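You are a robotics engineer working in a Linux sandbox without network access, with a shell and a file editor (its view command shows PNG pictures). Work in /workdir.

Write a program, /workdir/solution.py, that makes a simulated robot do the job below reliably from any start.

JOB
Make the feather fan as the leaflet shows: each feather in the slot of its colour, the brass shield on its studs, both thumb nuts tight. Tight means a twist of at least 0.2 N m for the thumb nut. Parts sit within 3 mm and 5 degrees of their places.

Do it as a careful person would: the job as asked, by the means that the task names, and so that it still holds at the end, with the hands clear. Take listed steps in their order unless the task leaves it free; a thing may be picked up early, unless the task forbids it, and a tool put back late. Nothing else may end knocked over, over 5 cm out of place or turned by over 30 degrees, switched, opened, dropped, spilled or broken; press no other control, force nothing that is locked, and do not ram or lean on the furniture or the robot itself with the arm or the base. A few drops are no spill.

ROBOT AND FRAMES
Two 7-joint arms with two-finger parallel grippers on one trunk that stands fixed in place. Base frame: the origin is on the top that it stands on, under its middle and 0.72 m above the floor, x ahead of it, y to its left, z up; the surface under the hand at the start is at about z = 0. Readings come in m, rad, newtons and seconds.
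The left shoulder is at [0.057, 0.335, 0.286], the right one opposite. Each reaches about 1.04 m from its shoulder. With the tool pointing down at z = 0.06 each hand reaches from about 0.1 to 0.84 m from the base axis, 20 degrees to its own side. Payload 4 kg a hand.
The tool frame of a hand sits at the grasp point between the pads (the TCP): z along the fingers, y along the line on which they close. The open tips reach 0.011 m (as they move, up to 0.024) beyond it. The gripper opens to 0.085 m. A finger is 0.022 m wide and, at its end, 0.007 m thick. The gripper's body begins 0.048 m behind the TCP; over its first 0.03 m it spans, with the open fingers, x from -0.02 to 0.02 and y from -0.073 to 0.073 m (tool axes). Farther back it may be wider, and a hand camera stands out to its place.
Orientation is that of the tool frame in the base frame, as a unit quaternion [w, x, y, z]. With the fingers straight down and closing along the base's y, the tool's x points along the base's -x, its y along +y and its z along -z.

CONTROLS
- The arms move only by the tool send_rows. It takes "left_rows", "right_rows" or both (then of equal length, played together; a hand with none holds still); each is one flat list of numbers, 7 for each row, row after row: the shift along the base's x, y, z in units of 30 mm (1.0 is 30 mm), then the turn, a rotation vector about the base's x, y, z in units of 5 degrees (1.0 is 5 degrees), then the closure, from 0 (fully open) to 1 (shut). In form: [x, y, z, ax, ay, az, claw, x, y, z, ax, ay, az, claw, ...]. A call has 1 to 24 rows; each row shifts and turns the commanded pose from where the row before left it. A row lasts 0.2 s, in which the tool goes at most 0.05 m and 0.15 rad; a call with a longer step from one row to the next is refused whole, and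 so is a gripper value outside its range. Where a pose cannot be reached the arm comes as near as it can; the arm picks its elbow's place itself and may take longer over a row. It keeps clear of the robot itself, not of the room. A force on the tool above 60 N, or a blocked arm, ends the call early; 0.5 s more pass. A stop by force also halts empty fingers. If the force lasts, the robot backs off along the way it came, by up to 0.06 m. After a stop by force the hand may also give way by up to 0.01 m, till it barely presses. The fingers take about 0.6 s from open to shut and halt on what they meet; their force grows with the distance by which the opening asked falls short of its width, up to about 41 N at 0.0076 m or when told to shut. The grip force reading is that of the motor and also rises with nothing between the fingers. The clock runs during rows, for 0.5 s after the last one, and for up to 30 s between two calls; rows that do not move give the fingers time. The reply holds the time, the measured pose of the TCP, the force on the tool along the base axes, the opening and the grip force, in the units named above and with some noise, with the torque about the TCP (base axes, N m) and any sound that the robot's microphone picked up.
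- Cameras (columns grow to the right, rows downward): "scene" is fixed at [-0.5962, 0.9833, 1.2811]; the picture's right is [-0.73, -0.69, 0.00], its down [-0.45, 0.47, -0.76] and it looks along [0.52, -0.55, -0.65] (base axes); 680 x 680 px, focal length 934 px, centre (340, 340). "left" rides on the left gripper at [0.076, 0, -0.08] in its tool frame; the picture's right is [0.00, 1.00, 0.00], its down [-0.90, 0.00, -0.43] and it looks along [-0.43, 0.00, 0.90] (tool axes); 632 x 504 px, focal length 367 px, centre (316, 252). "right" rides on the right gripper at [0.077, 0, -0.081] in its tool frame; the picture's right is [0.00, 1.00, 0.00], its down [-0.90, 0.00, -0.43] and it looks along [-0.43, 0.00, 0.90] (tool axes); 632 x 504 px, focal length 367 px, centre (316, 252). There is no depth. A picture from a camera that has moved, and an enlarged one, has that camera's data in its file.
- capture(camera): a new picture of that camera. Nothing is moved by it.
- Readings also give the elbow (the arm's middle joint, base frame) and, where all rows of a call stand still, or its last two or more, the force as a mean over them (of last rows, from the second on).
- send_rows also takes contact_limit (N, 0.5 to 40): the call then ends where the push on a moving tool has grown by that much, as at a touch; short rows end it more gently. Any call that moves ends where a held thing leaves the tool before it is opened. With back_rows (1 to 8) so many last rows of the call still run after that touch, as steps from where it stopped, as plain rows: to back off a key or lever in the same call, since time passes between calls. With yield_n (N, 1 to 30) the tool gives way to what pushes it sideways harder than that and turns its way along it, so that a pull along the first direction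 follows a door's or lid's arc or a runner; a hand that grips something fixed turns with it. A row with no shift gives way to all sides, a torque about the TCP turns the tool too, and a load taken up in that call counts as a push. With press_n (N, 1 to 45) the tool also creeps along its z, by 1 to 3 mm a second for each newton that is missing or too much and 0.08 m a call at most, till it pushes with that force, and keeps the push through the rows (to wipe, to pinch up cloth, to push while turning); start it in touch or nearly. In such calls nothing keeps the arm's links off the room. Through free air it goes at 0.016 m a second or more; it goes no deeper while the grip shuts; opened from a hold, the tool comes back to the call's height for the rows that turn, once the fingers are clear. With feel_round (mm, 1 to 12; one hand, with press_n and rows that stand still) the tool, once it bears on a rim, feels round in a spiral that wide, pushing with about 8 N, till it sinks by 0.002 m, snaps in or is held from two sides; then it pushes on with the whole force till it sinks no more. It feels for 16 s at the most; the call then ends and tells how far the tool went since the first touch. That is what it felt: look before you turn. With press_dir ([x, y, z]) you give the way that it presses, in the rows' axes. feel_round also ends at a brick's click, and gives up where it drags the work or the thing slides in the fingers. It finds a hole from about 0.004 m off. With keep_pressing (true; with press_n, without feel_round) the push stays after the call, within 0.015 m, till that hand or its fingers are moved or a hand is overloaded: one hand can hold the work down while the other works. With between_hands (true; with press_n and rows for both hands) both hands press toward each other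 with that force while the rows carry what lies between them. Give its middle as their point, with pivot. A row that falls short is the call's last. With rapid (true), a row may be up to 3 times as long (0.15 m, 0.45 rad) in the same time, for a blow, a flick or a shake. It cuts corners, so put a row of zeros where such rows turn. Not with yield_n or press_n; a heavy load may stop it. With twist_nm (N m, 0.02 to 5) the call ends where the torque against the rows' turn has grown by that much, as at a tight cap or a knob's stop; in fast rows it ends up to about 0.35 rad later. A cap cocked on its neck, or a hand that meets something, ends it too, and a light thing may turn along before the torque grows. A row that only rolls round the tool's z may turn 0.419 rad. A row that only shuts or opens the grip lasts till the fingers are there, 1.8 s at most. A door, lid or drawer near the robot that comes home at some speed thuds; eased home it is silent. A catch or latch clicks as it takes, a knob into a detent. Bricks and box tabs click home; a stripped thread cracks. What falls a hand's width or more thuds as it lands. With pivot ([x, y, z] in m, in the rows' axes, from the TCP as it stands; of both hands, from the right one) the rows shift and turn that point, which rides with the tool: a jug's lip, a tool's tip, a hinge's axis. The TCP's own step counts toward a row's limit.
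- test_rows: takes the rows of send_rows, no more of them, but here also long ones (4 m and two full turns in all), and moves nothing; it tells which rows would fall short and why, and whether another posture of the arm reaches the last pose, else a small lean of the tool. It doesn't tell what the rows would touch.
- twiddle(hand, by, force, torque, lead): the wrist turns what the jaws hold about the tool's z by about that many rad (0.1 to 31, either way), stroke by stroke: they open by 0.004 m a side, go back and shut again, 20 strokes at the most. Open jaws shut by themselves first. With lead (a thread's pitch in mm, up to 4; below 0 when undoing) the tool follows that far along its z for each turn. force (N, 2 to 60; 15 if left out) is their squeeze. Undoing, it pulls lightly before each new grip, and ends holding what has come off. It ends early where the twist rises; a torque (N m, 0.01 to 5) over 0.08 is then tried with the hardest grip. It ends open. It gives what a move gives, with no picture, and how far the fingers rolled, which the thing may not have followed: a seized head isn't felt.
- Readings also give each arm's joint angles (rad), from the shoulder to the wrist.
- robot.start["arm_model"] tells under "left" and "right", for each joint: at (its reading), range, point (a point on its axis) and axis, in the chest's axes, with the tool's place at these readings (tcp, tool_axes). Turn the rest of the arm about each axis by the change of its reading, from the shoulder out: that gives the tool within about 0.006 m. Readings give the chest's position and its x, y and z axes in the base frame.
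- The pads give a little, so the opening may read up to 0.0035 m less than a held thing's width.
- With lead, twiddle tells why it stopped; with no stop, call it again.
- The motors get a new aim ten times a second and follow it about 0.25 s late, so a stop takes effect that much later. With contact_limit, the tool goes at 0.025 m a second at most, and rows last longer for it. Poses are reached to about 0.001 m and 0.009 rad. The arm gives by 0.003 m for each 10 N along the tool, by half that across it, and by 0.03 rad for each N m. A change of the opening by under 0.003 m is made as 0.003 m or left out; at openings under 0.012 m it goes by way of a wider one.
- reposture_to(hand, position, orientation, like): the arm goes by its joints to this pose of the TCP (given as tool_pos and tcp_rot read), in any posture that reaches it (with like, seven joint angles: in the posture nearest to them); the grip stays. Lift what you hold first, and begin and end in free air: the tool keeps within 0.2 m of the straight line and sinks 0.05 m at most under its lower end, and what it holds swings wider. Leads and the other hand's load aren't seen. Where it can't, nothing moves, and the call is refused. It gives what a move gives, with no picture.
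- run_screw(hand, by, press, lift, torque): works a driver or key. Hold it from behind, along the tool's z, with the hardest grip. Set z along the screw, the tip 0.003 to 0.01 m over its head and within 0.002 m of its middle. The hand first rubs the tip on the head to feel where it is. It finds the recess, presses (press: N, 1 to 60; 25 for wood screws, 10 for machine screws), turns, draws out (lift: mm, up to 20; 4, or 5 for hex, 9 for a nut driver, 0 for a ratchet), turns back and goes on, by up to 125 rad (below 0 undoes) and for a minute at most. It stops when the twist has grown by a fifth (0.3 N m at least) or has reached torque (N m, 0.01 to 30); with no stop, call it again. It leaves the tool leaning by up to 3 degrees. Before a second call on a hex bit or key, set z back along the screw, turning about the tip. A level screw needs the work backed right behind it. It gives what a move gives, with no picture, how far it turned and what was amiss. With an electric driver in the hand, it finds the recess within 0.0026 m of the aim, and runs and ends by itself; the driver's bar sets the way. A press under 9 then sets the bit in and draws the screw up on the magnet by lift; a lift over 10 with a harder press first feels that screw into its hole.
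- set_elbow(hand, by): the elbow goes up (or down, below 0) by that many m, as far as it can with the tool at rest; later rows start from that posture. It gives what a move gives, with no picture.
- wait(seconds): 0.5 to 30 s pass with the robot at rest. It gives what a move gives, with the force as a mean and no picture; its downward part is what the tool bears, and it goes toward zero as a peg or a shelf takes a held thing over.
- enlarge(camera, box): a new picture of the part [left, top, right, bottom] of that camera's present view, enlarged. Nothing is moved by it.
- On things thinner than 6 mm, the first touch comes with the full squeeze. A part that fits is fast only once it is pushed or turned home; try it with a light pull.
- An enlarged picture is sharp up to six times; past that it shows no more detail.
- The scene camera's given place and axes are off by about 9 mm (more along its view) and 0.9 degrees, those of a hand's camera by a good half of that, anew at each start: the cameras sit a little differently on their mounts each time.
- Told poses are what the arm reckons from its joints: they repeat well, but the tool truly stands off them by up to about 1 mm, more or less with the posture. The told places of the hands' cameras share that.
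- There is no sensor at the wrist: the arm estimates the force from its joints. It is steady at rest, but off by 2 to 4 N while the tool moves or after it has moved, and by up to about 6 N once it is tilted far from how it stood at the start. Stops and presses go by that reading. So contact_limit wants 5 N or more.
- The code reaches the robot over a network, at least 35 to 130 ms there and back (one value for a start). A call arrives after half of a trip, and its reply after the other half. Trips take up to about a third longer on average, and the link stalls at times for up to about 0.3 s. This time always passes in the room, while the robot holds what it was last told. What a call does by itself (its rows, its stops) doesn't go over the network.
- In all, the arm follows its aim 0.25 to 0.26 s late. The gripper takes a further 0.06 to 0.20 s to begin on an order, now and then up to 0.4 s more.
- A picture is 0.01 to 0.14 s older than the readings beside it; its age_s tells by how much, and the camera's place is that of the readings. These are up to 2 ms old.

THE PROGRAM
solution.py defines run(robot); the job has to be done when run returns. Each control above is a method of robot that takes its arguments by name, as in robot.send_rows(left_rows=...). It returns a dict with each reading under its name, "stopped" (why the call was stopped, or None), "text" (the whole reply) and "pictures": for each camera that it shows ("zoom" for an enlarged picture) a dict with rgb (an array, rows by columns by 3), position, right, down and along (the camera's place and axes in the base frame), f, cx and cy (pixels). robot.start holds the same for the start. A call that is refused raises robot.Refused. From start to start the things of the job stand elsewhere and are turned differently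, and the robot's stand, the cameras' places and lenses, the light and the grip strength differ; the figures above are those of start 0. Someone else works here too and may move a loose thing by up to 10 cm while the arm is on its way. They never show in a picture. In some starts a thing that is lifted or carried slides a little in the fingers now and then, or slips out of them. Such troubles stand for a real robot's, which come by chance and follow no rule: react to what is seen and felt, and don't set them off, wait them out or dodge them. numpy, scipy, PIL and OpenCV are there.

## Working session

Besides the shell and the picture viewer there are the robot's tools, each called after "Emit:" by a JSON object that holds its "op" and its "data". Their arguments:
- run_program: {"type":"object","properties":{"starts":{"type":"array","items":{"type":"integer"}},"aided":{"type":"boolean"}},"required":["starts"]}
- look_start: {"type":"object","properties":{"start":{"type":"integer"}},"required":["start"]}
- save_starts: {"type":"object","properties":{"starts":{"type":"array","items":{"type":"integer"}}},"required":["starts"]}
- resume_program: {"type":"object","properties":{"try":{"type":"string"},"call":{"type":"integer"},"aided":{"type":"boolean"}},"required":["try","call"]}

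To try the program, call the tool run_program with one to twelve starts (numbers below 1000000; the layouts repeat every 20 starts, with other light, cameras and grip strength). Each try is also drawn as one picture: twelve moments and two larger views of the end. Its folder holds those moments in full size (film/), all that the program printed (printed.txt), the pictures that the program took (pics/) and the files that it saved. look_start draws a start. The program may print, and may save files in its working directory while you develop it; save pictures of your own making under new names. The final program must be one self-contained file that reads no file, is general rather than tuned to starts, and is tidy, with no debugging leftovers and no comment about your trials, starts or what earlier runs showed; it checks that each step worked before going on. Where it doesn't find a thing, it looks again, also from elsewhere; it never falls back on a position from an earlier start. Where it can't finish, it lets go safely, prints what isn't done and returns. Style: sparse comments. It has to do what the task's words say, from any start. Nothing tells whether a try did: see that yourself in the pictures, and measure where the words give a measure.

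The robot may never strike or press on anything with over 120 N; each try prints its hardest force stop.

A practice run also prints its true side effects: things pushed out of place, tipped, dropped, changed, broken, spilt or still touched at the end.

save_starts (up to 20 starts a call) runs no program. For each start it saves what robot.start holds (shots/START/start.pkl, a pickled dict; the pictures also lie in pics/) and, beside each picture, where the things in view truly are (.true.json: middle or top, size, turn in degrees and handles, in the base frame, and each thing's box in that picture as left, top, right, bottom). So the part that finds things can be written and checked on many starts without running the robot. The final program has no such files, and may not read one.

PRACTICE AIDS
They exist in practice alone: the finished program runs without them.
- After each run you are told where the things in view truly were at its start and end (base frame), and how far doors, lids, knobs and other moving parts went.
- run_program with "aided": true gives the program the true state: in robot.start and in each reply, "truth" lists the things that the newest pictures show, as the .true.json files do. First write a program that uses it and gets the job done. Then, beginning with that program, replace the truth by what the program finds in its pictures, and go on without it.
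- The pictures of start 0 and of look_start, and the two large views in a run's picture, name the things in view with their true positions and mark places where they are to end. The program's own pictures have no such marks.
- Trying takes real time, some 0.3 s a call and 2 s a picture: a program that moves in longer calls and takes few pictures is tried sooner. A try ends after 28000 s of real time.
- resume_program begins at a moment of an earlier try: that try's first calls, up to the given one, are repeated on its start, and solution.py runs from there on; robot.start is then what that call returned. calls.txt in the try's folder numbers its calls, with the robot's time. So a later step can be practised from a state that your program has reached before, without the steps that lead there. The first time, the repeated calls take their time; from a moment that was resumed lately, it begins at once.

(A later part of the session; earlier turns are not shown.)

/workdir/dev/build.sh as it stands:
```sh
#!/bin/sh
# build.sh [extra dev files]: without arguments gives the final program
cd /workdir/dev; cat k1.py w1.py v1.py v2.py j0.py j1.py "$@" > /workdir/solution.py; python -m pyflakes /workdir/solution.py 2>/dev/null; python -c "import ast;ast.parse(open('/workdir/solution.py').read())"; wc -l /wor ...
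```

View /workdir/pics/m.png

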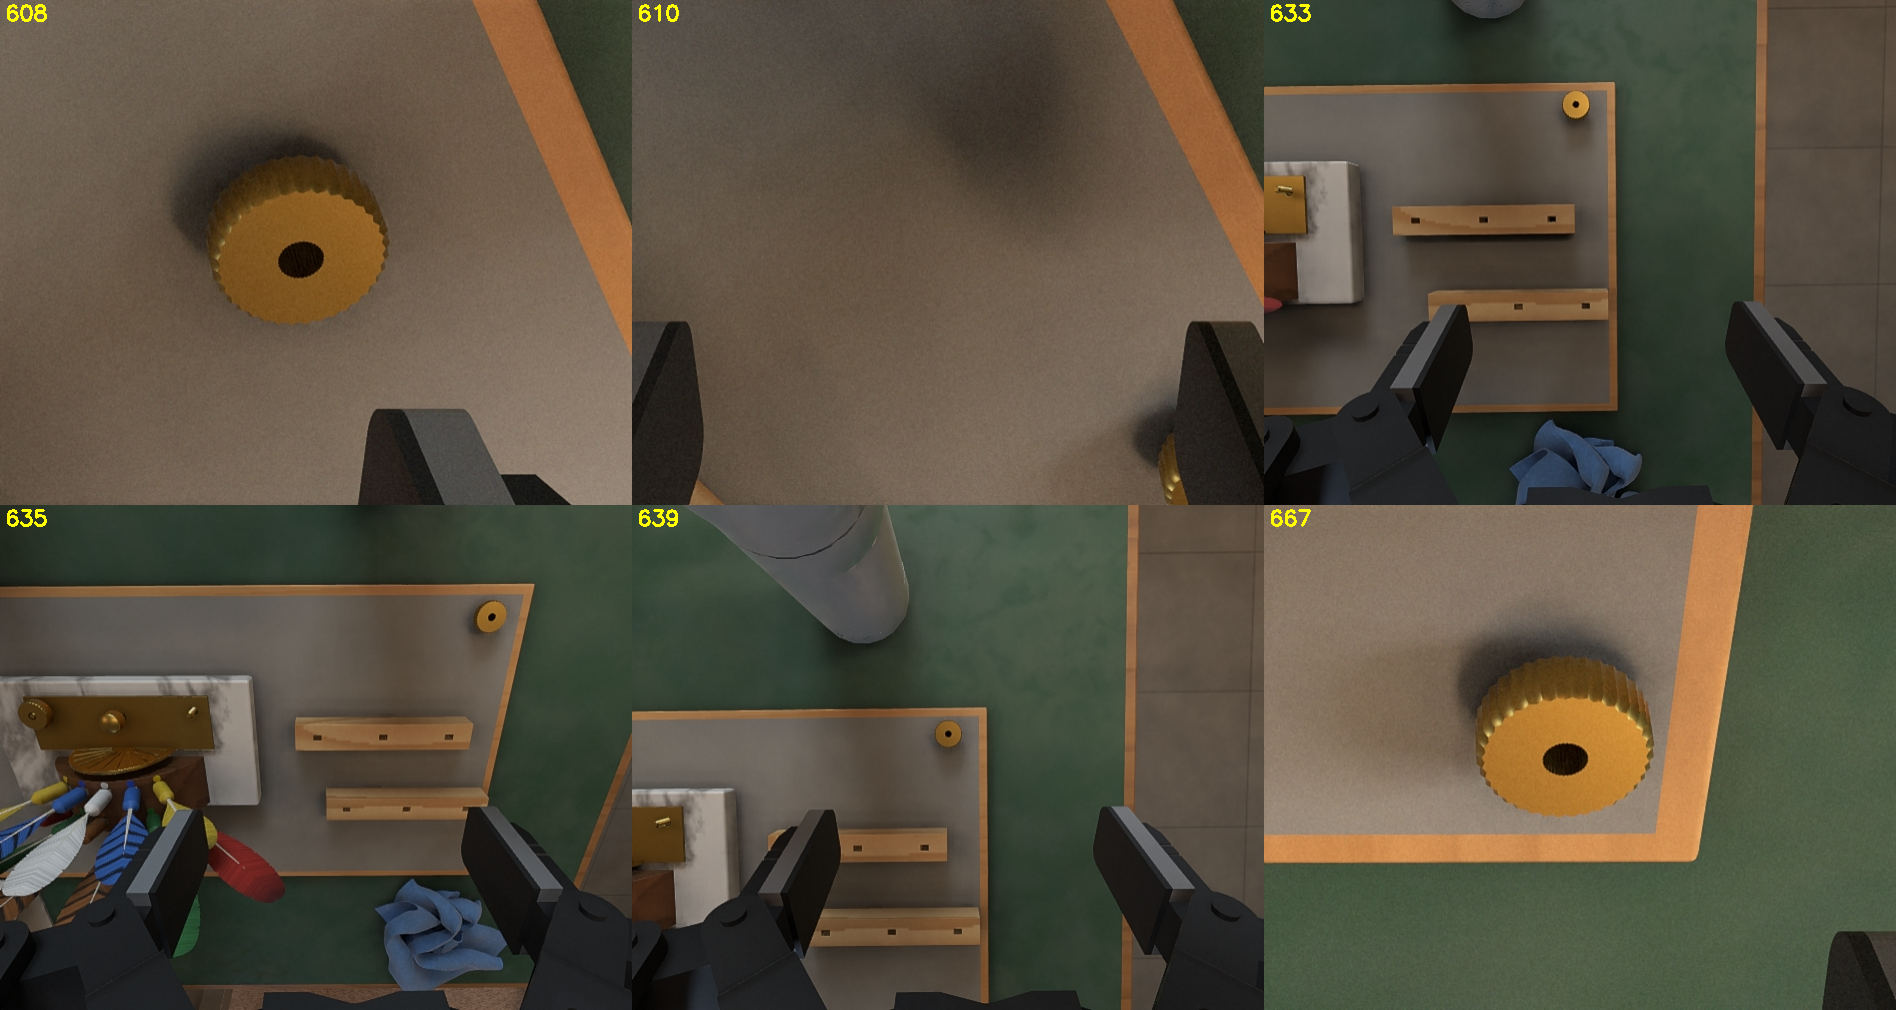

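```bash
cd /workdir; ls runs | tail -14; d=runs/044_start251; ls $d; tail -25 $d/calls.txt | cut -c1-220; cat $d/printed.txt | tail; grep -n "def tighten" -A60 solution.py
```

```text
043_start246
043_start247
044_start248
044_start249
044_start250
044_start251
044_start252
044_start253
044_start254
044_start255
044_start256
044_start257
044_start258
044_start259
calls.txt
film
film.png
pics
printed.txt
solution.py
571 1320.0 s send_rows
572 1324.4 s send_rows
573 1328.2 s send_rows
574 1330.0 s send_rows
575 1330.8 s reposture_to
576 1330.9 s enlarge
577 1332.9 s send_rows
578 1336.7 s send_rows
579 1339.7 s send_rows
580 1342.9 s send_rows
581 1345.9 s send_rows
582 1349.3 s send_rows
583 1352.3 s send_rows
584 1354.1 s send_rows
585 1355.5 s send_rows
586 1357.1 s send_rows
587 1358.3 s send_rows
588 1359.7 s send_rows
589 1361.1 s send_rows
590 1362.9 s send_rows
591 1363.8 s reposture_to
592 1363.9 s enlarge
593 1367.1 s send_rows
594 1371.1 s reposture_to
595 1377.7 s reposture_to
The fan is finished.
1710:    def tighten(self):
1711-        """Turns the nut that was put on last until it has come down and stops the twist, stroke after stroke."""
1712-        rig, (hand, first), axis = self.rig, self.started, self.foot @ self.fitted[-1][1]
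1713-        off, *stroke = path = self.stroke(axis)
1714-        strokes = stops = 0
1715-        for _ in range(8):
1716-            self.go(hand, path, .034)
1717-            down = self.sight_nut(hand, axis) < max(.003, first - .003)
1718-            if stops > 2 and (down or strokes > 22) or down and strokes > 39:
1719-                return
1720-            rig.glide(hand, shift(z=.015) @ stroke[0], stroke[0], step=.01)
1721-            for _ in range(8):
1722-                strokes += 1
1723-                stopped = not rig.glide(hand, *stroke[1:], opening=0, twist_nm=.45)
1724-                rig.glide(hand, stroke[0], opening=.034)
1725-                stops += stopped
1726-                if stopped and stops > 2:
1727-                    break
1728-            rig.glide(hand, shift(z=.015) @ stroke[0], off, step=.01)
1729-        raise Mishap('the thumb nut does not come down tight')
1730-
1731-    # -- when a step goes wrong
1732-
1733-    def let_go(self):
1734-        """Sets down what the working hand holds, and draws the hand back."""
1735-        rig, hand = self.rig, self.hand
1736-        if hand is None:
1737-            return
1738-        load = rig.load[hand]
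1739-        if load and load.part.colour and abs(load.width - load.part.width) < .0013 and not load.shelved:
1740-            self.shelve(hand, load)
1741-        if rig.load[hand] and load.width > .001:
1742-            self.set_down(hand, load)
1743-        self.last_place = rig.pose(hand)[:3, 3]
1744-        if not rig.asked[hand]:
1745-            rig.open(hand, max(rig.opening(hand) + .006, RELEASE_OPENING))
1746-        if self.last_place[2] < .2:
1747-            back = rig.pose(hand) @ shift(z=-.03)
1748-            rig.glide(hand, back, shift(z=.03) @ back, step=.006, contact_limit=10)
1749-        self.hand = None
1750-
1751-    def shelve(self, hand, load):
1752-        load.shelved, grasp, world = True, inv(load.pose), self.world()
1753-        for hole in sorted(self.holes, key=lambda hole: norm((hole.pose - self.held(hand))[:3, 3])):
1754-            if not hole.holds and self.grade(hand, feather_path(hole.pose, grasp), RELEASE_OPENING, world) > .1:
1755-                return self.deliver(hand, load.part.colour, hole, grasp)
1756-
1757-    def set_down(self, hand, load):
1758-        """Lays the load on a free spot of the board, where it can be taken up well."""
1759-        rig, part, world = self.rig, load.part, self.world()
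1760-        if abs(load.width - part.width) > .002 and load.shape is part.shape:
1761-            load.shape = part.shape + [0, 0, 0, .012]
1762-            if part.colour:
1763-                # A feather that slides off its collar is caught by the quill, its vane flat between the pads.
1764-                load.pose = inv(shift(z=.025) @ feather_grasp(90, heading_and_tilt(load.pose)[1]))
1765-            if not rig.move(hand, .06 * Z, contact_limit=10):
1766-                return
1767-        rest = part.laid(inv(load.pose))
1768-        tool = rest @ inv(load.pose)
1769-        tool[2, 3] += max(0, .002 - hand_gap(tool, load.width + .006, world[:0], 0)[0])
1770-        places = np.array([shift(*self.foot[:2, 3] + (x, y), BOARD) @ turn(Z, yaw) for x, y, yaw in
```

```bash
cd /workdir/dev; ./build.sh e31.py; wc -l ../runs/044_start251/calls.txt; head -3 ../runs/044_start251/calls.txt
```

```text
1834 /workdir/solution.py
595 ../runs/044_start251/calls.txt
1 9.9 s reposture_to
2 13.3 s reposture_to
3 14.1 s send_rows
```

Emit:
{"op": "resume_program", "data": {"try": "044_start251", "call": 595, "aided": true}}

```text
start 251: the program ran to its end; ended at 1460 s after 29 calls; force stops 0; side effects: none; picture: runs/045_start251/film.png
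truly, at the start (base frame, m): marble fan foot middle [0.31, 0.085, 0.045], turned -90.0 degrees; red feather middle [0.3, 0.389, 0.098], turned -90.0 degrees; green feather middle [0.38, 0.419, 0.098], turned -90.0 degrees; brown feather middle [0.3, 0.265, 0.098], turned -90.0 degrees; brown feather middle [0.38, 0.295, 0.098], turned -90.0 degrees; green feather middle [0.38, 0.357, 0.098], turned -90.0 degrees; red feather middle [0.3, 0.327, 0.098], turned -90.0 degrees; yellow feather middle [0.38, -0.265, 0.076], turned -90.0 degrees; blue feather middle [0.3, -0.235, 0.076], turned -90.0 degrees; white feather middle [0.38, -0.327, 0.076], turned -90.0 degrees; blue feather middle [0.3, -0.359, 0.076], turned -90.0 degrees; yellow feather middle [0.3, -0.297, 0.076], turned -90.0 degrees; brass shield middle [0.215, -0.29, 0.044], turned -90.0 degrees; thumb nut middle [0.215, 0.27, 0.016], turned -90.0 degrees; thumb nut middle [0.215, 0.34, 0.016], turned -90.0 degrees; feather board middle [0.33, 0.0, 0.016], turned -90.0 degrees
truly, at the end (base frame, m): marble fan foot middle [0.31, 0.085, 0.045], turned -90.0 degrees; red feather middle [0.358, -0.009, 0.111], turned -90.0 degrees; green feather middle [0.359, 0.146, 0.132], turned -90.0 degrees; brown feather middle [0.359, 0.109, 0.144], turned -90.0 degrees; brown feather middle [0.36, 0.061, 0.144], turned -90.0 degrees; green feather middle [0.36, 0.024, 0.132], turned -90.0 degrees; red feather middle [0.356, 0.179, 0.111], turned -90.0 degrees; yellow feather middle [0.331, 0.15, 0.104], turned -90.0 degrees; blue feather middle [0.329, 0.121, 0.119], turned -90.0 degrees; white feather middle [0.329, 0.086, 0.124], turned -90.0 degrees; blue feather middle [0.332, 0.049, 0.119], turned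 -90.0 degrees; yellow feather middle [0.332, 0.02, 0.104], turned -90.0 degrees; brass shield middle [0.283, 0.085, 0.057], turned -90.0 degrees; thumb nut middle [0.272, 0.017, 0.04], turned -85.0 degrees; thumb nut middle [0.272, 0.153, 0.04], turned -110.0 degrees; feather board middle [0.33, 0.0, 0.016], turned -90.0 degrees
right before [(-85.0, [0.272, 0.017, 0.04])]
0.2 the twist at the wrist rose to the torque asked for | clock: 1394.0 left_tool_pos: [0.34, 0.5197, 0.3397] left_tcp_rot: [0.154, 0.69, 0.691, -0.152] left_force: [-1.3, 0.7, -1.7] left_mean force: [-1.32, 0.76, -1.7
after [(-85.0, [0.272, 0.017, 0.04])]
0.3 the twist at the wrist rose to the torque asked for | clock: 1408.4 left_tool_pos: [0.34, 0.5197, 0.3397] left_tcp_rot: [0.154, 0.69, 0.691, -0.152] left_force: [-1.3, 0.7, -1.8] left_mean force: [-1.28, 0.73, -1.7
after [(-85.0, [0.272, 0.017, 0.04])]
left before [(-111.0, [0.272, 0.153, 0.04])]
0.2 the twist at the wrist rose to the torque asked for | clock: 1443.0 left_tool_pos: [0.2714, 0.1537, 0.0624] left_tcp_rot: [0.002, 0.019, 1.0, -0.001] left_force: [-2.0, 0.8, -0.7] left_mean force: [-1.95, 0.74, -0.
after [(-111.0, [0.272, 0.153, 0.04])]
0.3 the twist at the wrist rose to the torque asked for | clock: 1456.4 left_tool_pos: [0.2729, 0.1534, 0.0637] left_tcp_rot: [-0.002, 0.017, 1.0, 0.002] left_force: [-1.8, 0.2, -2.0] left_mean force: [-1.54, 0.3, -2.0
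after [(-110.0, [0.272, 0.153, 0.04])]
```

```bash
cd /workdir/dev; ./build.sh; md5sum ../solution.py old/solution_044.py ../runs/044_start259/solution.py; cd ..; grep -n "open(\|import \|truth\|pickle\|print(" solution.py | grep -v "rig.open\|self.open" | head -40; grep -n -i "trial\|start [0-9]\|earlier\|debug\|TODO" solution.py
```

```text
1818 /workdir/solution.py
425c61ffdc82b79ff528a180028d9110  ../solution.py
425c61ffdc82b79ff528a180028d9110  old/solution_044.py
425c61ffdc82b79ff528a180028d9110  ../runs/044_start259/solution.py
2:from collections import Counter, namedtuple
3:from functools import cache
4:from heapq import heappop, heappush
5:from itertools import combinations_with_replacement, count, islice, product
7:import cv2
8:import numpy as np
9:from scipy.ndimage import gaussian_filter1d
10:from scipy.optimize import least_squares
11:from scipy.sparse.csgraph import shortest_path
12:from scipy.spatial import ConvexHull
13:from scipy.spatial.distance import cdist
14:from scipy.spatial.transform import Rotation as Rot
382:    def open(self, hand, opening):
1795:                print(mishap)
1818:    print('Not done: ' + ', '.join(step[0] for step in steps) if steps else 'The fan is finished.')
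687:            trials = np.vstack([mean, random.multivariate_normal(mean, scatter, n)])
688:            score = trust * read(trials).sum(1) - (trials ** 2).sum(1) / 2
689:            best = trials[np.argsort(-score)[:30]]
741:            trials = np.tile(np.eye(4), (200, 1, 1))
742:            trials[:, :3, :3] = Rot.from_rotvec(change[:, 3:]).as_matrix()
743:            trials[:, :3, 3] = change[:, :3] + middle - trials[:, :3, :3] @ middle
744:            scores = rate(pictures, probes, best @ trials)
745:            best = best @ trials[scores.argmax()]
1054:TRIAL_OFFSETS = .001 * np.array([(0, 0), (1.8, 0), (-1.8, 0), (3.6, 0), (-3.6, 0), (0, 2), (0, -2), (.9, 0), (-.9, 0), (5.4, 0)])
1343:        for far, aside in TRIAL_OFFSETS:
1642:        for x, y in TRIAL_OFFSETS[[0, 0, 1, 2, 5, 6]] / 2:
1686:        for x, y in TRIAL_OFFSETS[[0, 0, 1, 2, 5, 6]]:
```

```bash
cd /workdir; for d in runs/044_start*; do echo "== $d: $(tr '\n' '|' < $d/printed.txt)"; done; grep -n "#" solution.py | cut -c1-170
```

```text
== runs/044_start248: the thumb nut is not where it was|The fan is finished.|
== runs/044_start249: The fan is finished.|
== runs/044_start250: The fan is finished.|
== runs/044_start251: The fan is finished.|
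== runs/044_start252: The fan is finished.|
== runs/044_start253: The fan is finished.|
== runs/044_start254: The fan is finished.|
== runs/044_start255: The fan is finished.|
== runs/044_start256: the white feather sticks|The fan is finished.|
== runs/044_start257: The fan is finished.|
== runs/044_start258: The fan is finished.|
== runs/044_start259: The fan is finished.|
32:# ---- geometry
97:# ---- the robot's body
399:# ---- the parts, in metres; a feather's frame lies where its tang enters a slot, z along the quill
455:# where a lying feather can be pinched: how far from the collar's middle, how thick it is there, at which tilts
465:# A nut that lies collar up is taken from the side, to be turned over, or else from above, to be moved.
510:# ---- seeing
513:# hue, its tolerance, and the least saturation
585:        # A burnt-out channel is brighter than it reads.
606:                # Where brass mirrors a lamp it has the lamp's colour.
762:# ---- how the parts look
881:    # Against the shield only a nut's bore stands out.
888:# berth: the room it is given when carried; retakes: grasps that serve once it has been laid at the origin;
889:# flips: the ways up that look alike from afar
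959:# ---- the order of the moves
1049:# ---- the job
1072:    # -- room to move
1116:    # -- looking
1241:    # -- feathers
1306:                # A feather that has slid down into the socket, or sticks in it, is left there.
1360:            # A tip that touches early lies farther along the camera's line of sight than it seemed.
1382:        # A collar that is pinched by two of its twelve corners can roll onto its flats.
1452:        # Marble and paper can pass for a white feather.
1543:                # A push toward the tang is the steadier one: the vane trails behind.
1563:    # -- shield and nuts
1731:    # -- when a step goes wrong
1763:                # A feather that slides off its collar is caught by the quill, its vane flat between the pads.
```

View /workdir/runs/044_start256/film.png

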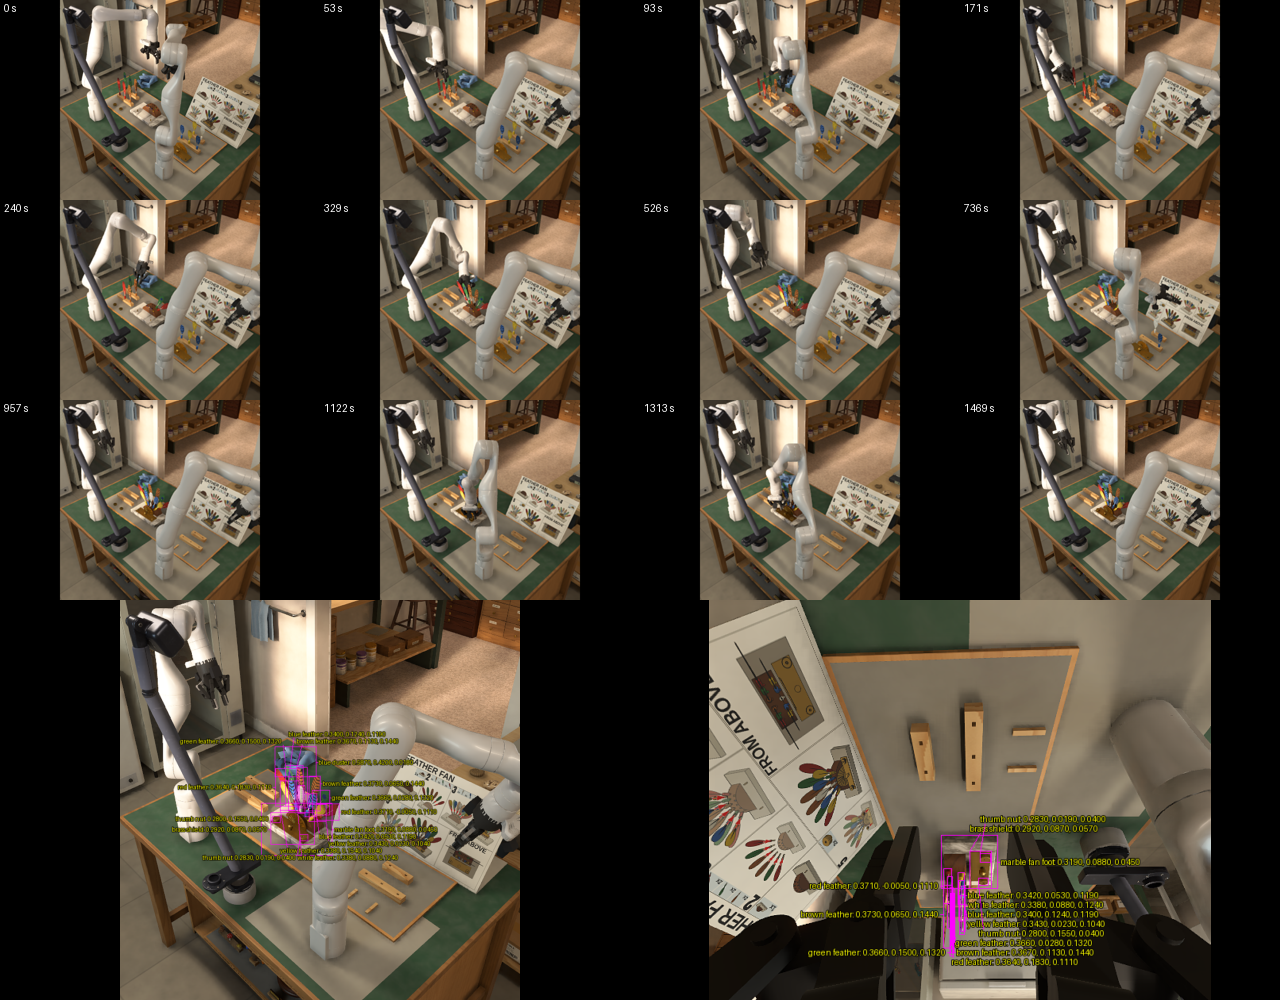

